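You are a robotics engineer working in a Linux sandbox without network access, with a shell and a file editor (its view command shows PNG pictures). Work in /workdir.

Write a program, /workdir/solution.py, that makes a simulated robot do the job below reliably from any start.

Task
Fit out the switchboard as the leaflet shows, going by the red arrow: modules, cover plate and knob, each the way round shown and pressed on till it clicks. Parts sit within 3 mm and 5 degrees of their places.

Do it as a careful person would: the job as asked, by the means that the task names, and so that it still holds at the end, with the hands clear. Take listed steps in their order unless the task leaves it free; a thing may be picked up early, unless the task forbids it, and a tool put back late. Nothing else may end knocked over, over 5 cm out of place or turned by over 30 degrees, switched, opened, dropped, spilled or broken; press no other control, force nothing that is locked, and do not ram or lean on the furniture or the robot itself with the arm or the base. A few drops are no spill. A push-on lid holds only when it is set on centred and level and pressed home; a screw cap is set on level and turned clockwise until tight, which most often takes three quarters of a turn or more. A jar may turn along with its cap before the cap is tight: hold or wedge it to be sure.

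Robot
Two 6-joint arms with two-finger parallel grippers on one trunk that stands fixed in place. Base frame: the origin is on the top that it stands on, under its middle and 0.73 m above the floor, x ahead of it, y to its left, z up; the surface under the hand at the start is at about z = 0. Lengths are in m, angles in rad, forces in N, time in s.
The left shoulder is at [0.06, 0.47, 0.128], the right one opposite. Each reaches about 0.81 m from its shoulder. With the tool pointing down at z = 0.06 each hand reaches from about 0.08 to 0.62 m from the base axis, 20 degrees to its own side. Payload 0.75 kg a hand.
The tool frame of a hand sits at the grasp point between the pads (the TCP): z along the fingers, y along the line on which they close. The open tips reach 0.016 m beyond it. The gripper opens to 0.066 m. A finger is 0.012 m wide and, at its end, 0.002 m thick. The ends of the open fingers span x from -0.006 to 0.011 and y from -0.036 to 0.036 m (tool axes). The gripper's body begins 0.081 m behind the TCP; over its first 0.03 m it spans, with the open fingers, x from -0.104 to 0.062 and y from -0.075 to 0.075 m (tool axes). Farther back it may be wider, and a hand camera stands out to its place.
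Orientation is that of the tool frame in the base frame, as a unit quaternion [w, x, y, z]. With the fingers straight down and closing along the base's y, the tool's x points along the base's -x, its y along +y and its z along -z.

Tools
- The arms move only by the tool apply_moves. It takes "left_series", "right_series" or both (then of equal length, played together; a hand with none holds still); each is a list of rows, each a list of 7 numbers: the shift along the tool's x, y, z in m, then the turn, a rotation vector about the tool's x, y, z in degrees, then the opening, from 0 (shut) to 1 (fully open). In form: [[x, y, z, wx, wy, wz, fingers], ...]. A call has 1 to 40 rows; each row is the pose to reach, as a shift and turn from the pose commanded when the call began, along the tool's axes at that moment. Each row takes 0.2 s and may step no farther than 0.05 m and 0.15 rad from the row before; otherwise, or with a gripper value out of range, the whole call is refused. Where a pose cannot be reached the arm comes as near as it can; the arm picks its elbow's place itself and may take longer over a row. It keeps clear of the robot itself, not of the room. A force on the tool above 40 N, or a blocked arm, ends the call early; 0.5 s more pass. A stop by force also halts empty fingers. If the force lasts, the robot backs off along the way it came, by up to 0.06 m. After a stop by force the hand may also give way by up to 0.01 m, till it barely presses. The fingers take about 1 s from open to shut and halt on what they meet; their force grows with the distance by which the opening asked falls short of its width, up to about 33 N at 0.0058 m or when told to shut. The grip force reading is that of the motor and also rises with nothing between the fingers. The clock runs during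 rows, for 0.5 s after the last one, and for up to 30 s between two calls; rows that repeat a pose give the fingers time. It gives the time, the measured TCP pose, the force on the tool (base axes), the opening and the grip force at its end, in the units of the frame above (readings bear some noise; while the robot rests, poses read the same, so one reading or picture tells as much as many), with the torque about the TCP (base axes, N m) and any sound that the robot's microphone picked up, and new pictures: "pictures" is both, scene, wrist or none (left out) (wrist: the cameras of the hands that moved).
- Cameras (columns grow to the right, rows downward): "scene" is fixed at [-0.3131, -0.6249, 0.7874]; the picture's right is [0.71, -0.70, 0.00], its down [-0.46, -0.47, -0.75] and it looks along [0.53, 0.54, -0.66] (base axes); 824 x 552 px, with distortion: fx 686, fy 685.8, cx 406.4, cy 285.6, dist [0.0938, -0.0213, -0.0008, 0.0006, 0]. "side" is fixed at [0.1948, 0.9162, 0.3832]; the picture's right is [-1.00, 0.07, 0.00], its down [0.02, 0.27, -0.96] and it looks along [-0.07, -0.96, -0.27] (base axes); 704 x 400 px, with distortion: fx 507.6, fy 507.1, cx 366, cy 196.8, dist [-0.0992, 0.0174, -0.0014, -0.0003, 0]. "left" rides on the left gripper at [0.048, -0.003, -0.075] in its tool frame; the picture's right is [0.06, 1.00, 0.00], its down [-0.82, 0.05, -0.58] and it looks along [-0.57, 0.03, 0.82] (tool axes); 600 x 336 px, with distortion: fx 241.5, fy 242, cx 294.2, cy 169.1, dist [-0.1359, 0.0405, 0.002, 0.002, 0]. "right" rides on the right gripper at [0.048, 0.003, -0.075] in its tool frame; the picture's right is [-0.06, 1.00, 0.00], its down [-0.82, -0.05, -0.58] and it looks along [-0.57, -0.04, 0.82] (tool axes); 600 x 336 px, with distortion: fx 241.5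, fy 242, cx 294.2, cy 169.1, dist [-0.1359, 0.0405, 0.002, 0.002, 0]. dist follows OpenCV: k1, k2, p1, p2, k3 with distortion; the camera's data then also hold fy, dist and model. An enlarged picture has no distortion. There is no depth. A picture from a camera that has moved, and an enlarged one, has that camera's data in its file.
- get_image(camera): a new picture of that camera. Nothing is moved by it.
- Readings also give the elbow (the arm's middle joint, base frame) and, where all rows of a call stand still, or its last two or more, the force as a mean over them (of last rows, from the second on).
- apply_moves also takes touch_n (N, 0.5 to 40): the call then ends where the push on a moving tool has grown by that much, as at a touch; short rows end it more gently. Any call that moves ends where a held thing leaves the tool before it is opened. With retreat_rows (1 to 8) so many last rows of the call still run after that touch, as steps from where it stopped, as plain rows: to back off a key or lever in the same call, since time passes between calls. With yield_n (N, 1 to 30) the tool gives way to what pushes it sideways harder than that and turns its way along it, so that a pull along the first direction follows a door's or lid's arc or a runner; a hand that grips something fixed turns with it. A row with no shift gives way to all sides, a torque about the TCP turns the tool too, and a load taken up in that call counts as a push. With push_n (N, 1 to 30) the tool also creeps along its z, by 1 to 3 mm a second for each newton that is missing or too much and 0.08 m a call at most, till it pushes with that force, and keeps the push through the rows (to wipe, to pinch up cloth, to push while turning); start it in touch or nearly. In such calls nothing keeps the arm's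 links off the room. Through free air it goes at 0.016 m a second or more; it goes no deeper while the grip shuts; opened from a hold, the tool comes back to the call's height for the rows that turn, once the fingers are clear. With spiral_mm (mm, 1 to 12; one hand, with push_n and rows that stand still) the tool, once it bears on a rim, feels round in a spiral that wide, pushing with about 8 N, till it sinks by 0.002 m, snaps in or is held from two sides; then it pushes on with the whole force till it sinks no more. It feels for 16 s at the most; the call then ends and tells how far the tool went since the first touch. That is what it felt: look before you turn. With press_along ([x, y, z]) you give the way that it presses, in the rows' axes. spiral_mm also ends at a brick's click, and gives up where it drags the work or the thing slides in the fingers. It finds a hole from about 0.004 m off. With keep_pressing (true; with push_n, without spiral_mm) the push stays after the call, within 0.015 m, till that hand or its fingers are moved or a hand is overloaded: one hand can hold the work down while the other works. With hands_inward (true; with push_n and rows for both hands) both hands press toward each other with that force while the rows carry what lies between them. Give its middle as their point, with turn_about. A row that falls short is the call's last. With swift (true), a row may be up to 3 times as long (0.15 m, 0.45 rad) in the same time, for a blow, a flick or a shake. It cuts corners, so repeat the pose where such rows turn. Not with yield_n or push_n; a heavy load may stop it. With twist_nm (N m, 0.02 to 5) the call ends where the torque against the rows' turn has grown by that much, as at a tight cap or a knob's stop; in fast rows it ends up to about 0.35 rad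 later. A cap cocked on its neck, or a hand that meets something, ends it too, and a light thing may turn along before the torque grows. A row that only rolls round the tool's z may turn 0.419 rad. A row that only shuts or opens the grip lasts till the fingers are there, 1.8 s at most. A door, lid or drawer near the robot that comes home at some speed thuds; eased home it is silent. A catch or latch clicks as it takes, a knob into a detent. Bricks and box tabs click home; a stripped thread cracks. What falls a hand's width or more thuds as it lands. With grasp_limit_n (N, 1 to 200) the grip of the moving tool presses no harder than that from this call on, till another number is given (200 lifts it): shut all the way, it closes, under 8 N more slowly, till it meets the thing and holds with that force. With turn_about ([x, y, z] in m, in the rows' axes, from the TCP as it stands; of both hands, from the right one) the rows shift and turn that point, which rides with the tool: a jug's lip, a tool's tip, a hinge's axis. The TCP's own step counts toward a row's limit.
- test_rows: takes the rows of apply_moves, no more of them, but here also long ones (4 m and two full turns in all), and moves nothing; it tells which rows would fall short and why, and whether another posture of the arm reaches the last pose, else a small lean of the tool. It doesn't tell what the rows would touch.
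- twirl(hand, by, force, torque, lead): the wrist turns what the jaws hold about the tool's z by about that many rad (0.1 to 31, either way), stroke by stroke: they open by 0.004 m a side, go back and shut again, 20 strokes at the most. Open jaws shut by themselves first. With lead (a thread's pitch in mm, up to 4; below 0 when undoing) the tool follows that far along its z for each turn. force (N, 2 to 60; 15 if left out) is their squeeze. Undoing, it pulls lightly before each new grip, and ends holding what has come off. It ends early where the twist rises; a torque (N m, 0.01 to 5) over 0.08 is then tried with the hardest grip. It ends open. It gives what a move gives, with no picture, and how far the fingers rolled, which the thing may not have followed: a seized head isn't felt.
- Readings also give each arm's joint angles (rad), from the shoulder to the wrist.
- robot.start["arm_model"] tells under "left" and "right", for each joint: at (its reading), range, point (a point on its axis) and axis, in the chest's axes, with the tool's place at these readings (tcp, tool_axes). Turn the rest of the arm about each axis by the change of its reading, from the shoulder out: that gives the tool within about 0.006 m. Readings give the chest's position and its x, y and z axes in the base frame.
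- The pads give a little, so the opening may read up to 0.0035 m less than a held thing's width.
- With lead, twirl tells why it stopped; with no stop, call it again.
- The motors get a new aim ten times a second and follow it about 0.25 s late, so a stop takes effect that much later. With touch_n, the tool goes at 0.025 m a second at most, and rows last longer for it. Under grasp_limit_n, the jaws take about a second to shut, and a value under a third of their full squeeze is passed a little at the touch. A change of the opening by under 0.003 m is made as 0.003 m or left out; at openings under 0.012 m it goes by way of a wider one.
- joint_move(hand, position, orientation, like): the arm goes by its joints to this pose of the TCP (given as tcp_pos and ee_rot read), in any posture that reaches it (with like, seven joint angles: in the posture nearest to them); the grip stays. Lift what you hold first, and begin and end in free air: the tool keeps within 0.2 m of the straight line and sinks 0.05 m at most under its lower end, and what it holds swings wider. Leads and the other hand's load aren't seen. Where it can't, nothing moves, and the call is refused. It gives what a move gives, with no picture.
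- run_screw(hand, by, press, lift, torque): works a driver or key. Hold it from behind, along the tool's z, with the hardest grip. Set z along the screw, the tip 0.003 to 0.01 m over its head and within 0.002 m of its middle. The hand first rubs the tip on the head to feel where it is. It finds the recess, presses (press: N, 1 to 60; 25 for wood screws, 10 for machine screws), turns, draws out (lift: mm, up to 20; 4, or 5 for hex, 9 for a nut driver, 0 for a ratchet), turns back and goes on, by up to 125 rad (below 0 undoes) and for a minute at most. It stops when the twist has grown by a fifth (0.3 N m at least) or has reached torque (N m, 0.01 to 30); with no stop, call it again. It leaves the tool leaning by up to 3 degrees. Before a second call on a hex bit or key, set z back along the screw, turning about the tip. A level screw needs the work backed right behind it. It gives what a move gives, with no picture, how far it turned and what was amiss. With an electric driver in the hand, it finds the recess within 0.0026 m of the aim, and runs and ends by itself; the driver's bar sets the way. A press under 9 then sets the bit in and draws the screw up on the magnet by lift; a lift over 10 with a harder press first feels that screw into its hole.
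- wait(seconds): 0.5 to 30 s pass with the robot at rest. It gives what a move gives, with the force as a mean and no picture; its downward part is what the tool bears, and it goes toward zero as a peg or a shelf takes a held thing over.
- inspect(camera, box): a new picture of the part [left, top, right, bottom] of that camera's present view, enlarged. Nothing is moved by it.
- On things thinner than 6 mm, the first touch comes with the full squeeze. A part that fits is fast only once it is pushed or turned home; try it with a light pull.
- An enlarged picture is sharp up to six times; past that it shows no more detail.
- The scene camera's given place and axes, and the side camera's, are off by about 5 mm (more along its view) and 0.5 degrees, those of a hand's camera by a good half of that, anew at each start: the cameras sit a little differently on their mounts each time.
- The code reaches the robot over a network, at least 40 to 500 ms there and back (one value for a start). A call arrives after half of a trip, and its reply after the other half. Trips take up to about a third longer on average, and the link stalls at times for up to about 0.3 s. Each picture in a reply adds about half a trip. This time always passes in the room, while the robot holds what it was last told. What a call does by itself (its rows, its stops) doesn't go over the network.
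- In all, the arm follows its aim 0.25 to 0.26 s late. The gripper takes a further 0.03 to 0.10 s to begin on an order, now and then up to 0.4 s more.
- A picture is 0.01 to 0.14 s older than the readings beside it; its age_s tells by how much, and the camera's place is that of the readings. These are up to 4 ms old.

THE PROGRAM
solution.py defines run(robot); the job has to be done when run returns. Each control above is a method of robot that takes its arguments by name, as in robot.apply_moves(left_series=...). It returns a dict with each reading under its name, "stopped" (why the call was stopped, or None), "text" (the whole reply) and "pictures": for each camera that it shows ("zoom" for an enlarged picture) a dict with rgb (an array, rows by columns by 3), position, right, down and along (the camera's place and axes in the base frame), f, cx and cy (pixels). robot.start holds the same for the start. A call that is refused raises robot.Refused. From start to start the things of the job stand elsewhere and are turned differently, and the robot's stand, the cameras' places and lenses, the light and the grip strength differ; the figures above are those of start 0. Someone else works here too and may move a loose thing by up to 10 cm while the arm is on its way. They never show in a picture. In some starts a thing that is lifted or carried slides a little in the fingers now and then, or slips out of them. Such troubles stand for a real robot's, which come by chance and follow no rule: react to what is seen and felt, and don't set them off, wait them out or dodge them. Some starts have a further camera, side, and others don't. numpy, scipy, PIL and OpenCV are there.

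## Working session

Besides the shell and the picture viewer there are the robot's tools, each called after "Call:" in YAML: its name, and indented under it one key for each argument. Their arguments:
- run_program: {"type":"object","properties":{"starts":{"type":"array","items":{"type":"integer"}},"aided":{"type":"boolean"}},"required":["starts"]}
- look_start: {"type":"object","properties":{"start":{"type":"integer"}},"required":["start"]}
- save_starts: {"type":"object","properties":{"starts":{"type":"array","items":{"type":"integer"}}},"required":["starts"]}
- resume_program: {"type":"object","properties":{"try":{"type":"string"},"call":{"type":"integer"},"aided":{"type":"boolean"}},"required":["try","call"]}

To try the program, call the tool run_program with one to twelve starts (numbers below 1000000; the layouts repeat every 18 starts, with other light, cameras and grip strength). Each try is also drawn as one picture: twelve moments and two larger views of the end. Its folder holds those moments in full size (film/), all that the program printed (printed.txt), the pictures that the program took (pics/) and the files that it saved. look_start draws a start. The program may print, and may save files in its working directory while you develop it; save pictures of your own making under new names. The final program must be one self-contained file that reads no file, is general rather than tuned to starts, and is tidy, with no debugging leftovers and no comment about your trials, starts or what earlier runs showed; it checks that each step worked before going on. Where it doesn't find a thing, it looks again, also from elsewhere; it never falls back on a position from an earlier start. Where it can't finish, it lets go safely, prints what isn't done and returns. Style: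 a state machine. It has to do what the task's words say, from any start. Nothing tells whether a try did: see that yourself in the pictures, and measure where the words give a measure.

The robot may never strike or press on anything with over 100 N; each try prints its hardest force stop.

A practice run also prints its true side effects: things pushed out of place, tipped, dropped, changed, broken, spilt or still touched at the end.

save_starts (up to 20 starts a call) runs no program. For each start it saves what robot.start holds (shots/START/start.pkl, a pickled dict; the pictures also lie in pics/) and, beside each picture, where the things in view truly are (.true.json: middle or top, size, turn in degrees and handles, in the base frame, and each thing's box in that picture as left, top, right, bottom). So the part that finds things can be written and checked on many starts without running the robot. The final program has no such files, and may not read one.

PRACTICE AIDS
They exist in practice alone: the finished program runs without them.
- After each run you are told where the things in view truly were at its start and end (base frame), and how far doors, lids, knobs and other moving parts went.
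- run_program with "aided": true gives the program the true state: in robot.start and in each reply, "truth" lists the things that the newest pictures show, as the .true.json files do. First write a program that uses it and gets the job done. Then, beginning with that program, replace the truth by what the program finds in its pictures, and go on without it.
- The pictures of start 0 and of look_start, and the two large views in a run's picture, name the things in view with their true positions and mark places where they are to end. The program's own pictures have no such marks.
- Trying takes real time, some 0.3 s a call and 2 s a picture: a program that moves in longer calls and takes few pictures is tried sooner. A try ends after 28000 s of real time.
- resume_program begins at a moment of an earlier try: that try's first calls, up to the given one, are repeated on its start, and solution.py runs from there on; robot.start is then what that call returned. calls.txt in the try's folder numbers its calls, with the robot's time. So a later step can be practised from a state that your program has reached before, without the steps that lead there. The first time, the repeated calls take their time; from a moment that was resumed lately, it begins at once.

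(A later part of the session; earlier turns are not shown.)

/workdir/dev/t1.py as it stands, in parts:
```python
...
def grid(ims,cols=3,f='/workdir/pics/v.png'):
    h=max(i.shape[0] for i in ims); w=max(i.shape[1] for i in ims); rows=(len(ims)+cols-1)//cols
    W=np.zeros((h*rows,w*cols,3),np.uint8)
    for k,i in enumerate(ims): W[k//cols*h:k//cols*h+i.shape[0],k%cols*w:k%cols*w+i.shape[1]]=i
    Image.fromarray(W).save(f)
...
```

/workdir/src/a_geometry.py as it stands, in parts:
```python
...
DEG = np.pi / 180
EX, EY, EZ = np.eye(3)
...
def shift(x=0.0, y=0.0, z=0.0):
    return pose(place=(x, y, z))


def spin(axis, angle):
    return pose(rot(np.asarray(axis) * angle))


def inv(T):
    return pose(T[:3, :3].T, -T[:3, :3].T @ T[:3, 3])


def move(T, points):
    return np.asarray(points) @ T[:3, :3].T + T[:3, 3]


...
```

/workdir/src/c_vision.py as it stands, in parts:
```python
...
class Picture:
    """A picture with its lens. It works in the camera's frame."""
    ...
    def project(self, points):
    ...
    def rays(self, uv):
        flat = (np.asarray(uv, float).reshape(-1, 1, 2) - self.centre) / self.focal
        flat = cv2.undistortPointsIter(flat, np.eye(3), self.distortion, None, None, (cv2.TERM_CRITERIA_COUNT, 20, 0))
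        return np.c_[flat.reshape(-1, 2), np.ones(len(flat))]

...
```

Call:
run_program:
  starts: [0,1,2,4,7,12,14,16]
  aided: true

```text
start 0: the program ran to its end; ended at 29 s after 36 calls; force stops 0; side effects: none; picture: runs/012_start0/film.png
truly, at the start (base frame, m): switchboard base middle [0.184, 0.005, 0.032], turned -90.0 degrees; white switch module middle [0.368, 0.194, 0.016], turned 0.0 degrees; white switch module middle [0.314, 0.245, 0.021], turned -90.0 degrees; white switch module middle [0.229, 0.185, 0.021], turned -90.0 degrees; white switch module middle [0.229, 0.245, 0.021], turned -90.0 degrees; red indicator module middle [0.314, 0.305, 0.021], turned -90.0 degrees; grey blank module middle [0.229, 0.305, 0.019], turned -90.0 degrees; white socket module middle [0.139, 0.26, 0.019], turned -90.0 degrees; black charger module middle [0.109, -0.18, 0.019], turned -90.0 degrees; cream regulator module middle [0.139, 0.18, 0.025], turned -90.0 degrees; gold cover plate middle [0.264, -0.245, 0.021], turned -90.0 degrees; black regulator knob middle [0.082, -0.331, 0.012], turned 161.0 degrees
truly, at the end (base frame, m): switchboard base middle [0.184, 0.005, 0.032], turned -90.0 degrees; white switch module middle [0.368, 0.194, 0.016], turned 0.0 degrees; white switch module middle [0.314, 0.245, 0.021], turned -90.0 degrees; white switch module middle [0.229, 0.185, 0.021], turned -90.0 degrees; white switch module middle [0.229, 0.245, 0.021], turned -90.0 degrees; red indicator module middle [0.314, 0.305, 0.021], turned -90.0 degrees; grey blank module middle [0.229, 0.305, 0.019], turned -90.0 degrees; white socket module middle [0.139, 0.26, 0.019], turned -90.0 degrees; black charger module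 middle [0.109, -0.18, 0.019], turned -90.0 degrees; cream regulator module middle [0.139, 0.18, 0.025], turned -90.0 degrees; gold cover plate middle [0.264, -0.245, 0.021], turned -90.0 degrees; black regulator knob middle [0.082, -0.331, 0.012], turned 161.0 degrees
scene 6.452340841293335
True mm [-2.58  3.25  3.23] deg [-0.23  0.06 -0.01]
True mm [-0.08  0.39  1.94] deg [ 0.26  0.1  -0.  ]
all 25.862741708755493

start 1: the program ran to its end; ended at 36 s after 36 calls; force stops 0; side effects: none; picture: runs/012_start1/film.png
truly, at the start (base frame, m): switchboard base middle [0.185, 0.004, 0.032], turned -89.0 degrees; white switch module middle [0.337, 0.11, 0.015], turned 167.0 degrees; white switch module middle [0.312, 0.246, 0.021], turned -89.0 degrees; white switch module middle [0.228, 0.184, 0.021], turned -89.0 degrees; white switch module middle [0.227, 0.244, 0.021], turned -89.0 degrees; red indicator module middle [0.311, 0.306, 0.021], turned -89.0 degrees; grey blank module middle [0.226, 0.304, 0.019], turned -89.0 degrees; white socket module middle [0.137, 0.258, 0.019], turned -89.0 degrees; black charger module middle [0.112, -0.182, 0.019], turned -89.0 degrees; cream regulator module middle [0.138, 0.178, 0.025], turned -89.0 degrees; gold cover plate middle [0.268, -0.245, 0.021], turned -89.0 degrees; black regulator knob middle [0.148, -0.326, 0.012], turned -7.0 degrees
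truly, at the end (base frame, m): switchboard base middle [0.185, 0.004, 0.032], turned -89.0 degrees; white switch module middle [0.337, 0.11, 0.015], turned 167.0 degrees; white switch module middle [0.312, 0.246, 0.021], turned -89.0 degrees; white switch module middle [0.228, 0.184, 0.021], turned -89.0 degrees; white switch module middle [0.227, 0.244, 0.021], turned -89.0 degrees; red indicator module middle [0.311, 0.306, 0.021], turned -89.0 degrees; grey blank module middle [0.226, 0.304, 0.019], turned -89.0 degrees; white socket module middle [0.137, 0.258, 0.019], turned -89.0 degrees; black charger module middle [0.112, -0.182, 0.019], turned -89.0 degrees; cream regulator module middle [0.138, 0.178, 0.025], turned -89.0 degrees; gold cover plate middle [0.268, -0.245, 0.021], turned -89.0 degrees; black regulator knob middle [0.148, -0.326, 0.012], turned -7.0 degrees
scene 7.910293340682983
True mm [-1.96 -1.2   3.89] deg [-0.27  0.17 -0.13]
True mm [-2.78  0.8   2.57] deg [0.27 0.02 0.02]
all 31.3978214263916

start 2: the program ran to its end; ended at 40 s after 36 calls; force stops 0; side effects: none; picture: runs/012_start2/film.png
truly, at the start (base frame, m): switchboard base middle [0.184, 0.005, 0.032], turned -90.0 degrees; white switch module middle [0.342, 0.161, 0.015], turned 4.0 degrees; white switch module middle [0.314, 0.245, 0.021], turned -90.0 degrees; white switch module middle [0.229, 0.185, 0.021], turned -90.0 degrees; white switch module middle [0.229, 0.245, 0.021], turned -90.0 degrees; red indicator module middle [0.314, 0.305, 0.021], turned -90.0 degrees; grey blank module middle [0.229, 0.305, 0.019], turned -90.0 degrees; white socket module middle [0.139, 0.26, 0.019], turned -90.0 degrees; black charger module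 middle [0.0, -0.181, 0.015], turned 160.0 degrees; cream regulator module middle [0.139, 0.18, 0.025], turned -90.0 degrees; gold cover plate middle [0.264, -0.245, 0.021], turned -90.0 degrees; black regulator knob middle [0.107, -0.332, 0.012], turned -21.0 degrees; switchboard leaflet middle [0.483, 0.054, 0.133], turned -91.0 degrees
truly, at the end (base frame, m): switchboard base middle [0.184, 0.005, 0.032], turned -90.0 degrees; white switch module middle [0.342, 0.161, 0.015], turned 4.0 degrees; white switch module middle [0.314, 0.245, 0.021], turned -90.0 degrees; white switch module middle [0.229, 0.185, 0.021], turned -90.0 degrees; white switch module middle [0.229, 0.245, 0.021], turned -90.0 degrees; red indicator module middle [0.314, 0.305, 0.021], turned -90.0 degrees; grey blank module middle [0.229, 0.305, 0.019], turned -90.0 degrees; white socket module middle [0.139, 0.26, 0.019], turned -90.0 degrees; black charger module middle [0.0, -0.181, 0.015], turned 160.0 degrees; cream regulator module middle [0.139, 0.18, 0.025], turned -90.0 degrees; gold cover plate middle [0.264, -0.245, 0.021], turned -90.0 degrees; black regulator knob middle [0.107, -0.332, 0.012], turned -21.0 degrees; switchboard leaflet middle [0.483, 0.054, 0.133], turned -91.0 degrees
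scene 6.972208023071289
True mm [-0.49 -1.47  3.34] deg [-0.22 -0.02  0.04]
True mm [4.91 2.05 0.26] deg [ 0.27 -0.03 -0.14]
all 29.110681295394897

start 4: the program ran to its end; ended at 29 s after 36 calls; force stops 0; side effects: none; picture: runs/012_start4/film.png
truly, at the start (base frame, m): switchboard base middle [0.184, 0.005, 0.032], turned -90.0 degrees; white switch module middle [0.348, 0.168, 0.016], turned -175.0 degrees; white switch module middle [0.314, 0.245, 0.021], turned -90.0 degrees; white switch module middle [0.229, 0.185, 0.021], turned -90.0 degrees; white switch module middle [0.229, 0.245, 0.021], turned -90.0 degrees; red indicator module middle [0.314, 0.305, 0.021], turned -90.0 degrees; grey blank module middle [0.229, 0.305, 0.019], turned -90.0 degrees; white socket module middle [0.139, 0.26, 0.019], turned -90.0 degrees; black charger module middle [0.109, -0.18, 0.019], turned -90.0 degrees; cream regulator module middle [0.139, 0.18, 0.025], turned -90.0 degrees; gold cover plate middle [0.264, -0.245, 0.021], turned -90.0 degrees; black regulator knob middle [0.081, -0.328, 0.012], turned -54.0 degrees; switchboard leaflet middle [0.481, 0.0, 0.133], turned -90.0 degrees
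truly, at the end (base frame, m): switchboard base middle [0.184, 0.005, 0.032], turned -90.0 degrees; white switch module middle [0.348, 0.168, 0.016], turned -175.0 degrees; white switch module middle [0.314, 0.245, 0.021], turned -90.0 degrees; white switch module middle [0.229, 0.185, 0.021], turned -90.0 degrees; white switch module middle [0.229, 0.245, 0.021], turned -90.0 degrees; red indicator module middle [0.314, 0.305, 0.021], turned -90.0 degrees; grey blank module middle [0.229, 0.305, 0.019], turned -90.0 degrees; white socket module middle [0.139, 0.26, 0.019], turned -90.0 degrees; black charger module middle [0.109, -0.18, 0.019], turned -90.0 degrees; cream regulator module middle [0.139, 0.18, 0.025], turned -90.0 degrees; gold cover plate middle [0.264, -0.245, 0.021], turned -90.0 degrees; black regulator knob middle [0.081, -0.328, 0.012], turned -54.0 degrees; switchboard leaflet middle [0.481, 0.0, 0.133], turned -90.0 degrees
scene 7.685075998306274
True mm [-1.6  -1.93  1.61] deg [-0.32 -0.27  0.04]
True mm [-4.58  0.06  7.05] deg [ 0.02 -0.06  0.2 ]
all 28.14191508293152

start 7: the program ran to its end; ended at 43 s after 36 calls; force stops 0; side effects: none; picture: runs/012_start7/film.png
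truly, at the start (base frame, m): switchboard base middle [0.184, 0.005, 0.032], turned -90.0 degrees; white switch module middle [0.332, 0.097, 0.015], turned 140.0 degrees; white switch module middle [0.314, 0.245, 0.021], turned -90.0 degrees; white switch module middle [0.229, 0.185, 0.021], turned -90.0 degrees; white switch module middle [0.229, 0.245, 0.021], turned -90.0 degrees; red indicator module middle [0.314, 0.305, 0.021], turned -90.0 degrees; grey blank module middle [0.229, 0.305, 0.019], turned -90.0 degrees; white socket module middle [0.139, 0.26, 0.019], turned -90.0 degrees; black charger module middle [0.109, -0.18, 0.019], turned -90.0 degrees; cream regulator module middle [0.139, 0.18, 0.025], turned -90.0 degrees; gold cover plate middle [0.264, -0.245, 0.021], turned -90.0 degrees; black regulator knob middle [0.109, -0.265, 0.012], turned -90.0 degrees
truly, at the end (base frame, m): switchboard base middle [0.184, 0.005, 0.032], turned -90.0 degrees; white switch module middle [0.332, 0.097, 0.015], turned 140.0 degrees; white switch module middle [0.314, 0.245, 0.021], turned -90.0 degrees; white switch module middle [0.229, 0.185, 0.021], turned -90.0 degrees; white switch module middle [0.229, 0.245, 0.021], turned -90.0 degrees; red indicator module middle [0.314, 0.305, 0.021], turned -90.0 degrees; grey blank module middle [0.229, 0.305, 0.019], turned -90.0 degrees; white socket module middle [0.139, 0.26, 0.019], turned -90.0 degrees; black charger module middle [0.109, -0.18, 0.019], turned -90.0 degrees; cream regulator module middle [0.139, 0.18, 0.025], turned -90.0 degrees; gold cover plate middle [0.264, -0.245, 0.021], turned -90.0 degrees; black regulator knob middle [0.109, -0.265, 0.012], turned -90.0 degrees
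scene 8.245697259902954
True mm [-5.69 -0.49  5.21] deg [-0.44 -0.08  0.22]
True mm [-0.06  2.57 -1.34] deg [-0.02 -0.07  0.15]
all 31.806584119796753

start 12: the program ran to its end; ended at 32 s after 36 calls; force stops 0; side effects: none; picture: runs/012_start12/film.png
truly, at the start (base frame, m): switchboard base middle [0.184, 0.005, 0.032], turned -90.0 degrees; white switch module middle [0.314, 0.185, 0.021], turned -90.0 degrees; white switch module middle [0.314, 0.245, 0.021], turned -90.0 degrees; white switch module middle [0.229, 0.185, 0.021], turned -90.0 degrees; white switch module middle [0.229, 0.245, 0.021], turned -90.0 degrees; red indicator module middle [0.314, 0.305, 0.021], turned -90.0 degrees; grey blank module middle [0.229, 0.305, 0.019], turned -90.0 degrees; white socket module middle [0.139, 0.26, 0.019], turned -90.0 degrees; black charger module middle [0.109, -0.18, 0.019], turned -90.0 degrees; cream regulator module middle [0.03, 0.092, 0.021], turned 179.0 degrees; gold cover plate middle [0.264, -0.245, 0.021], turned -90.0 degrees; black regulator knob middle [0.11, -0.326, 0.012], turned 75.0 degrees; switchboard leaflet middle [0.481, 0.0, 0.133], turned -90.0 degrees
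truly, at the end (base frame, m): switchboard base middle [0.184, 0.005, 0.032], turned -90.0 degrees; white switch module middle [0.314, 0.185, 0.021], turned -90.0 degrees; white switch module middle [0.314, 0.245, 0.021], turned -90.0 degrees; white switch module middle [0.229, 0.185, 0.021], turned -90.0 degrees; white switch module middle [0.229, 0.245, 0.021], turned -90.0 degrees; red indicator module middle [0.314, 0.305, 0.021], turned -90.0 degrees; grey blank module middle [0.229, 0.305, 0.019], turned -90.0 degrees; white socket module middle [0.139, 0.26, 0.019], turned -90.0 degrees; black charger module middle [0.109, -0.18, 0.019], turned -90.0 degrees; cream regulator module middle [0.03, 0.092, 0.021], turned 179.0 degrees; gold cover plate middle [0.264, -0.245, 0.021], turned -90.0 degrees; black regulator knob middle [0.11, -0.326, 0.012], turned 75.0 degrees; switchboard leaflet middle [0.481, 0.0, 0.133], turned -90.0 degrees
scene 6.9507737159729
True mm [-3.45 -5.49  3.96] deg [ 0.06  0.11 -0.21]
True mm [-5.74  0.23  2.7 ] deg [ 0.01 -0.09  0.3 ]
all 26.575019598007202

start 14: the program ran to its end; ended at 35 s after 36 calls; force stops 0; side effects: none; picture: runs/012_start14/film.png
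truly, at the start (base frame, m): switchboard base middle [0.184, 0.005, 0.032], turned -90.0 degrees; white switch module middle [0.314, 0.185, 0.021], turned -90.0 degrees; white switch module middle [0.314, 0.245, 0.021], turned -90.0 degrees; white switch module middle [0.229, 0.185, 0.021], turned -90.0 degrees; white switch module middle [0.229, 0.245, 0.021], turned -90.0 degrees; red indicator module middle [0.314, 0.305, 0.021], turned -90.0 degrees; grey blank module middle [0.229, 0.305, 0.019], turned -90.0 degrees; white socket module middle [0.139, 0.26, 0.019], turned -90.0 degrees; black charger module middle [0.109, -0.18, 0.019], turned -90.0 degrees; cream regulator module middle [0.004, 0.181, 0.021], turned -148.0 degrees; gold cover plate middle [0.264, -0.245, 0.021], turned -90.0 degrees; black regulator knob middle [0.015, -0.313, 0.008], turned 146.0 degrees
truly, at the end (base frame, m): switchboard base middle [0.184, 0.005, 0.032], turned -90.0 degrees; white switch module middle [0.314, 0.185, 0.021], turned -90.0 degrees; white switch module middle [0.314, 0.245, 0.021], turned -90.0 degrees; white switch module middle [0.229, 0.185, 0.021], turned -90.0 degrees; white switch module middle [0.229, 0.245, 0.021], turned -90.0 degrees; red indicator module middle [0.314, 0.305, 0.021], turned -90.0 degrees; grey blank module middle [0.229, 0.305, 0.019], turned -90.0 degrees; white socket module middle [0.139, 0.26, 0.019], turned -90.0 degrees; black charger module middle [0.109, -0.18, 0.019], turned -90.0 degrees; cream regulator module middle [0.004, 0.181, 0.021], turned -148.0 degrees; gold cover plate middle [0.264, -0.245, 0.021], turned -90.0 degrees; black regulator knob middle [0.015, -0.313, 0.008], turned 146.0 degrees
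scene 7.830026149749756
True mm [-3.26  3.24  7.12] deg [-0.25 -0.15 -0.16]
True mm [ 2.75  0.86 -1.1 ] deg [0.25 0.22 0.01]
all 31.09926962852478

start 16: the program ran to its end; ended at 32 s after 36 calls; force stops 0; side effects: none; picture: runs/012_start16/film.png
truly, at the start (base frame, m): switchboard base middle [0.184, 0.005, 0.032], turned -90.0 degrees; white switch module middle [0.314, 0.185, 0.021], turned -90.0 degrees; white switch module middle [0.314, 0.245, 0.021], turned -90.0 degrees; white switch module middle [0.229, 0.185, 0.021], turned -90.0 degrees; white switch module middle [0.229, 0.245, 0.021], turned -90.0 degrees; red indicator module middle [0.314, 0.305, 0.021], turned -90.0 degrees; grey blank module middle [0.229, 0.305, 0.019], turned -90.0 degrees; white socket module middle [0.139, 0.26, 0.019], turned -90.0 degrees; black charger module middle [0.109, -0.18, 0.019], turned -90.0 degrees; cream regulator module middle [0.025, 0.107, 0.021], turned -13.0 degrees; gold cover plate middle [0.264, -0.245, 0.021], turned -90.0 degrees; black regulator knob middle [-0.033, -0.263, 0.008], turned 18.0 degrees; switchboard leaflet middle [0.488, 0.027, 0.133], turned -90.0 degrees
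truly, at the end (base frame, m): switchboard base middle [0.184, 0.005, 0.032], turned -90.0 degrees; white switch module middle [0.314, 0.185, 0.021], turned -90.0 degrees; white switch module middle [0.314, 0.245, 0.021], turned -90.0 degrees; white switch module middle [0.229, 0.185, 0.021], turned -90.0 degrees; white switch module middle [0.229, 0.245, 0.021], turned -90.0 degrees; red indicator module middle [0.314, 0.305, 0.021], turned -90.0 degrees; grey blank module middle [0.229, 0.305, 0.019], turned -90.0 degrees; white socket module middle [0.139, 0.26, 0.019], turned -90.0 degrees; black charger module middle [0.109, -0.18, 0.019], turned -90.0 degrees; cream regulator module middle [0.025, 0.107, 0.021], turned -13.0 degrees; gold cover plate middle [0.264, -0.245, 0.021], turned -90.0 degrees; black regulator knob middle [-0.033, -0.263, 0.008], turned 18.0 degrees; switchboard leaflet middle [0.488, 0.027, 0.133], turned -90.0 degrees
scene 8.571749687194824
True mm [-2.4  -0.29 -3.41] deg [ 0.01 -0.21 -0.28]
True mm [ 3.02  0.76 -0.57] deg [ 0.26 -0.02  0.14]
all 30.223448038101196
```

```bash
cd /workdir; cat > dev/t11.py <<'E'
from t1 import *
ims=[]
for s in (0,1,7,16):
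    d=pickle.load(open(f'/workdir/runs/012_start{s}/survey.pkl','rb'))
    for c,p in d['scene']:
        if c in ((0.295,0.12),(0.045,0.12),(0.045,-0.36)): ims.append(cv2.resize(p['rgb'],(520,348),interpolation=cv2.INTER_AREA))
    print(p['rgb'].shape,[t for t in d['truth'] if 'leaf' in t['name']])
grid(ims,3)
E
cd dev; python3 t11.py
```

```text
(549, 824, 3) []
(549, 824, 3) []
(549, 824, 3) []
(549, 824, 3) [{'name': 'switchboard leaflet', 'centre': [0.488, 0.027, 0.133], 'size': [0.42, 0.193, 0.265], 'yaw': -90.0, 'tilt': 0, 'foot_top_z': [0.0, 0.265]}]
```

View /workdir/pics/v.png

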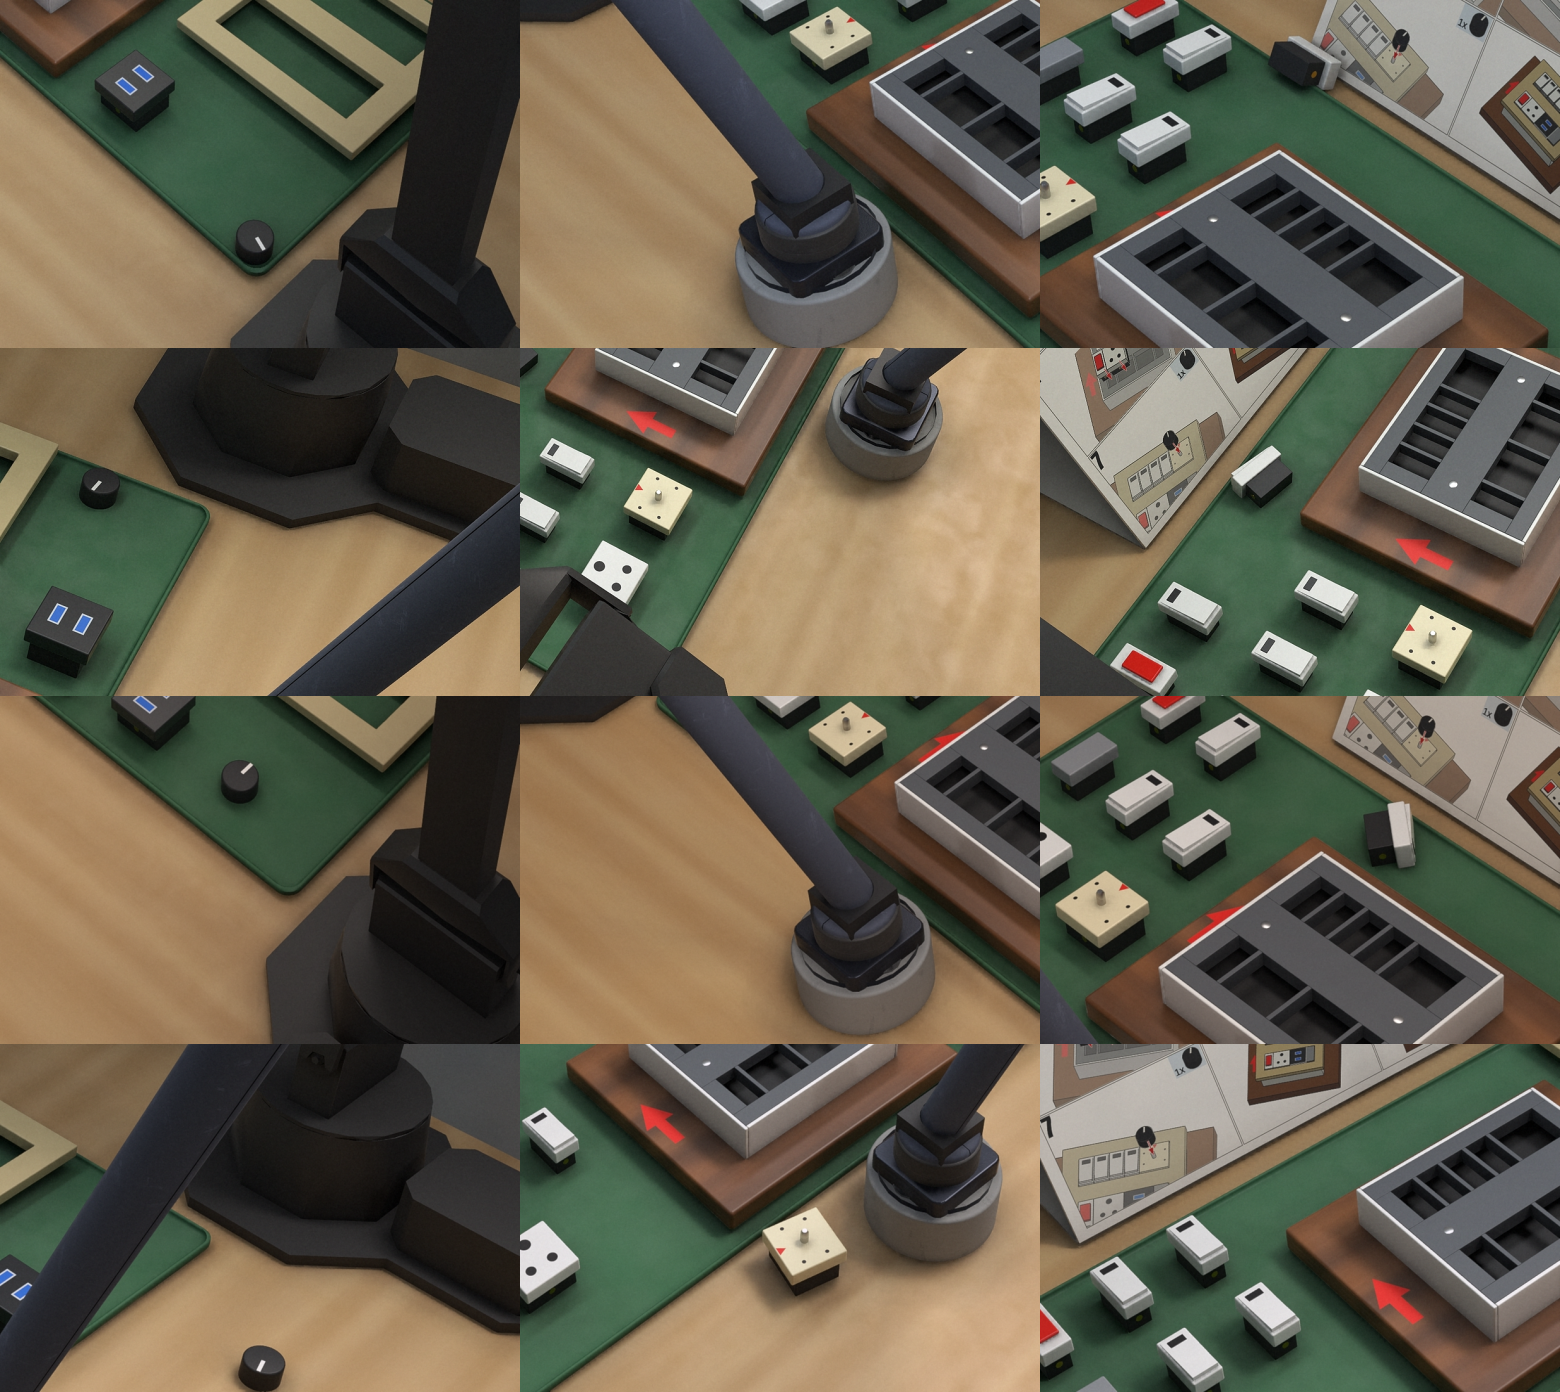

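```bash
cd /workdir; cat > dev/t12.py <<'E'
from t1 import *
def box_lines(im,p,T,lo,hi,col):
    C=np.array(list(itertools.product(*zip(lo,hi))))
    for i in range(8):
        for j in range(i):
            if bin(i^j).count('1')==1:
                uv=p.project(move(inv(p.read_pose)@T,np.linspace(C[i],C[j],6)))
                cv2.polylines(im,[np.round(uv).astype(np.int32)],False,col,1,cv2.LINE_AA)
d=pickle.load(open('/workdir/shots/0/start.pkl','rb')); p=Picture(d['pictures']['scene'])
for uv,z in (((415,69),0.265),((616,154),0.265),((531,330),0.0)):
    r=p.read_pose[:3,:3]@p.rays([uv])[0]; e=p.read_pose[:3,3]; print(1000*(e+r*(z-e[2])/r[2]))
ims=[]
for s in (0,1,16,8):
    d=pickle.load(open(f'/workdir/shots/{s}/start.pkl','rb')); p=Picture(d['pictures']['scene'])
    im=np.clip(255*(p.rgb/255.)**0.6,0,255).astype(np.uint8)
    box_lines(im,p,np.eye(4),(-.047,-.047,0),(.047,.047,.04),(255,255,0))
    box_lines(im,p,np.eye(4),(-.03,-.03,0.04),(.03,.03,.085),(255,255,0))
    box_lines(im,p,shift(0,0,0.07)@spin(EY,-27*DEG),(-.018,-.018,0),(.018,.018,.5),(255,0,0))
    for k in (-1,1):
        box_lines(im,p,shift(0.06,k*0.47),(-.1,-.1,0),(.1,.1,.01),(0,255,255))
        box_lines(im,p,shift(0.06,k*0.47),(-.065,-.065,0),(.065,.065,.08),(0,255,255))
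        box_lines(im,p,shift(0.06,k*0.47),(-.03,-.05,0.08),(.03,.05,.16),(0,255,0))
    box_lines(im,p,shift(0.386,0.02,0)@spin(EY,28*DEG),(0,-.21,0),(.001,.21,.3),(255,0,255))
    ims.append(im)
grid(ims,2)
E
cd dev; python3 t12.py
```

```text
[535.81 213.37 265.  ]
[ 533.73 -204.06  265.  ]
[ 389.48 -200.77   -0.  ]
```

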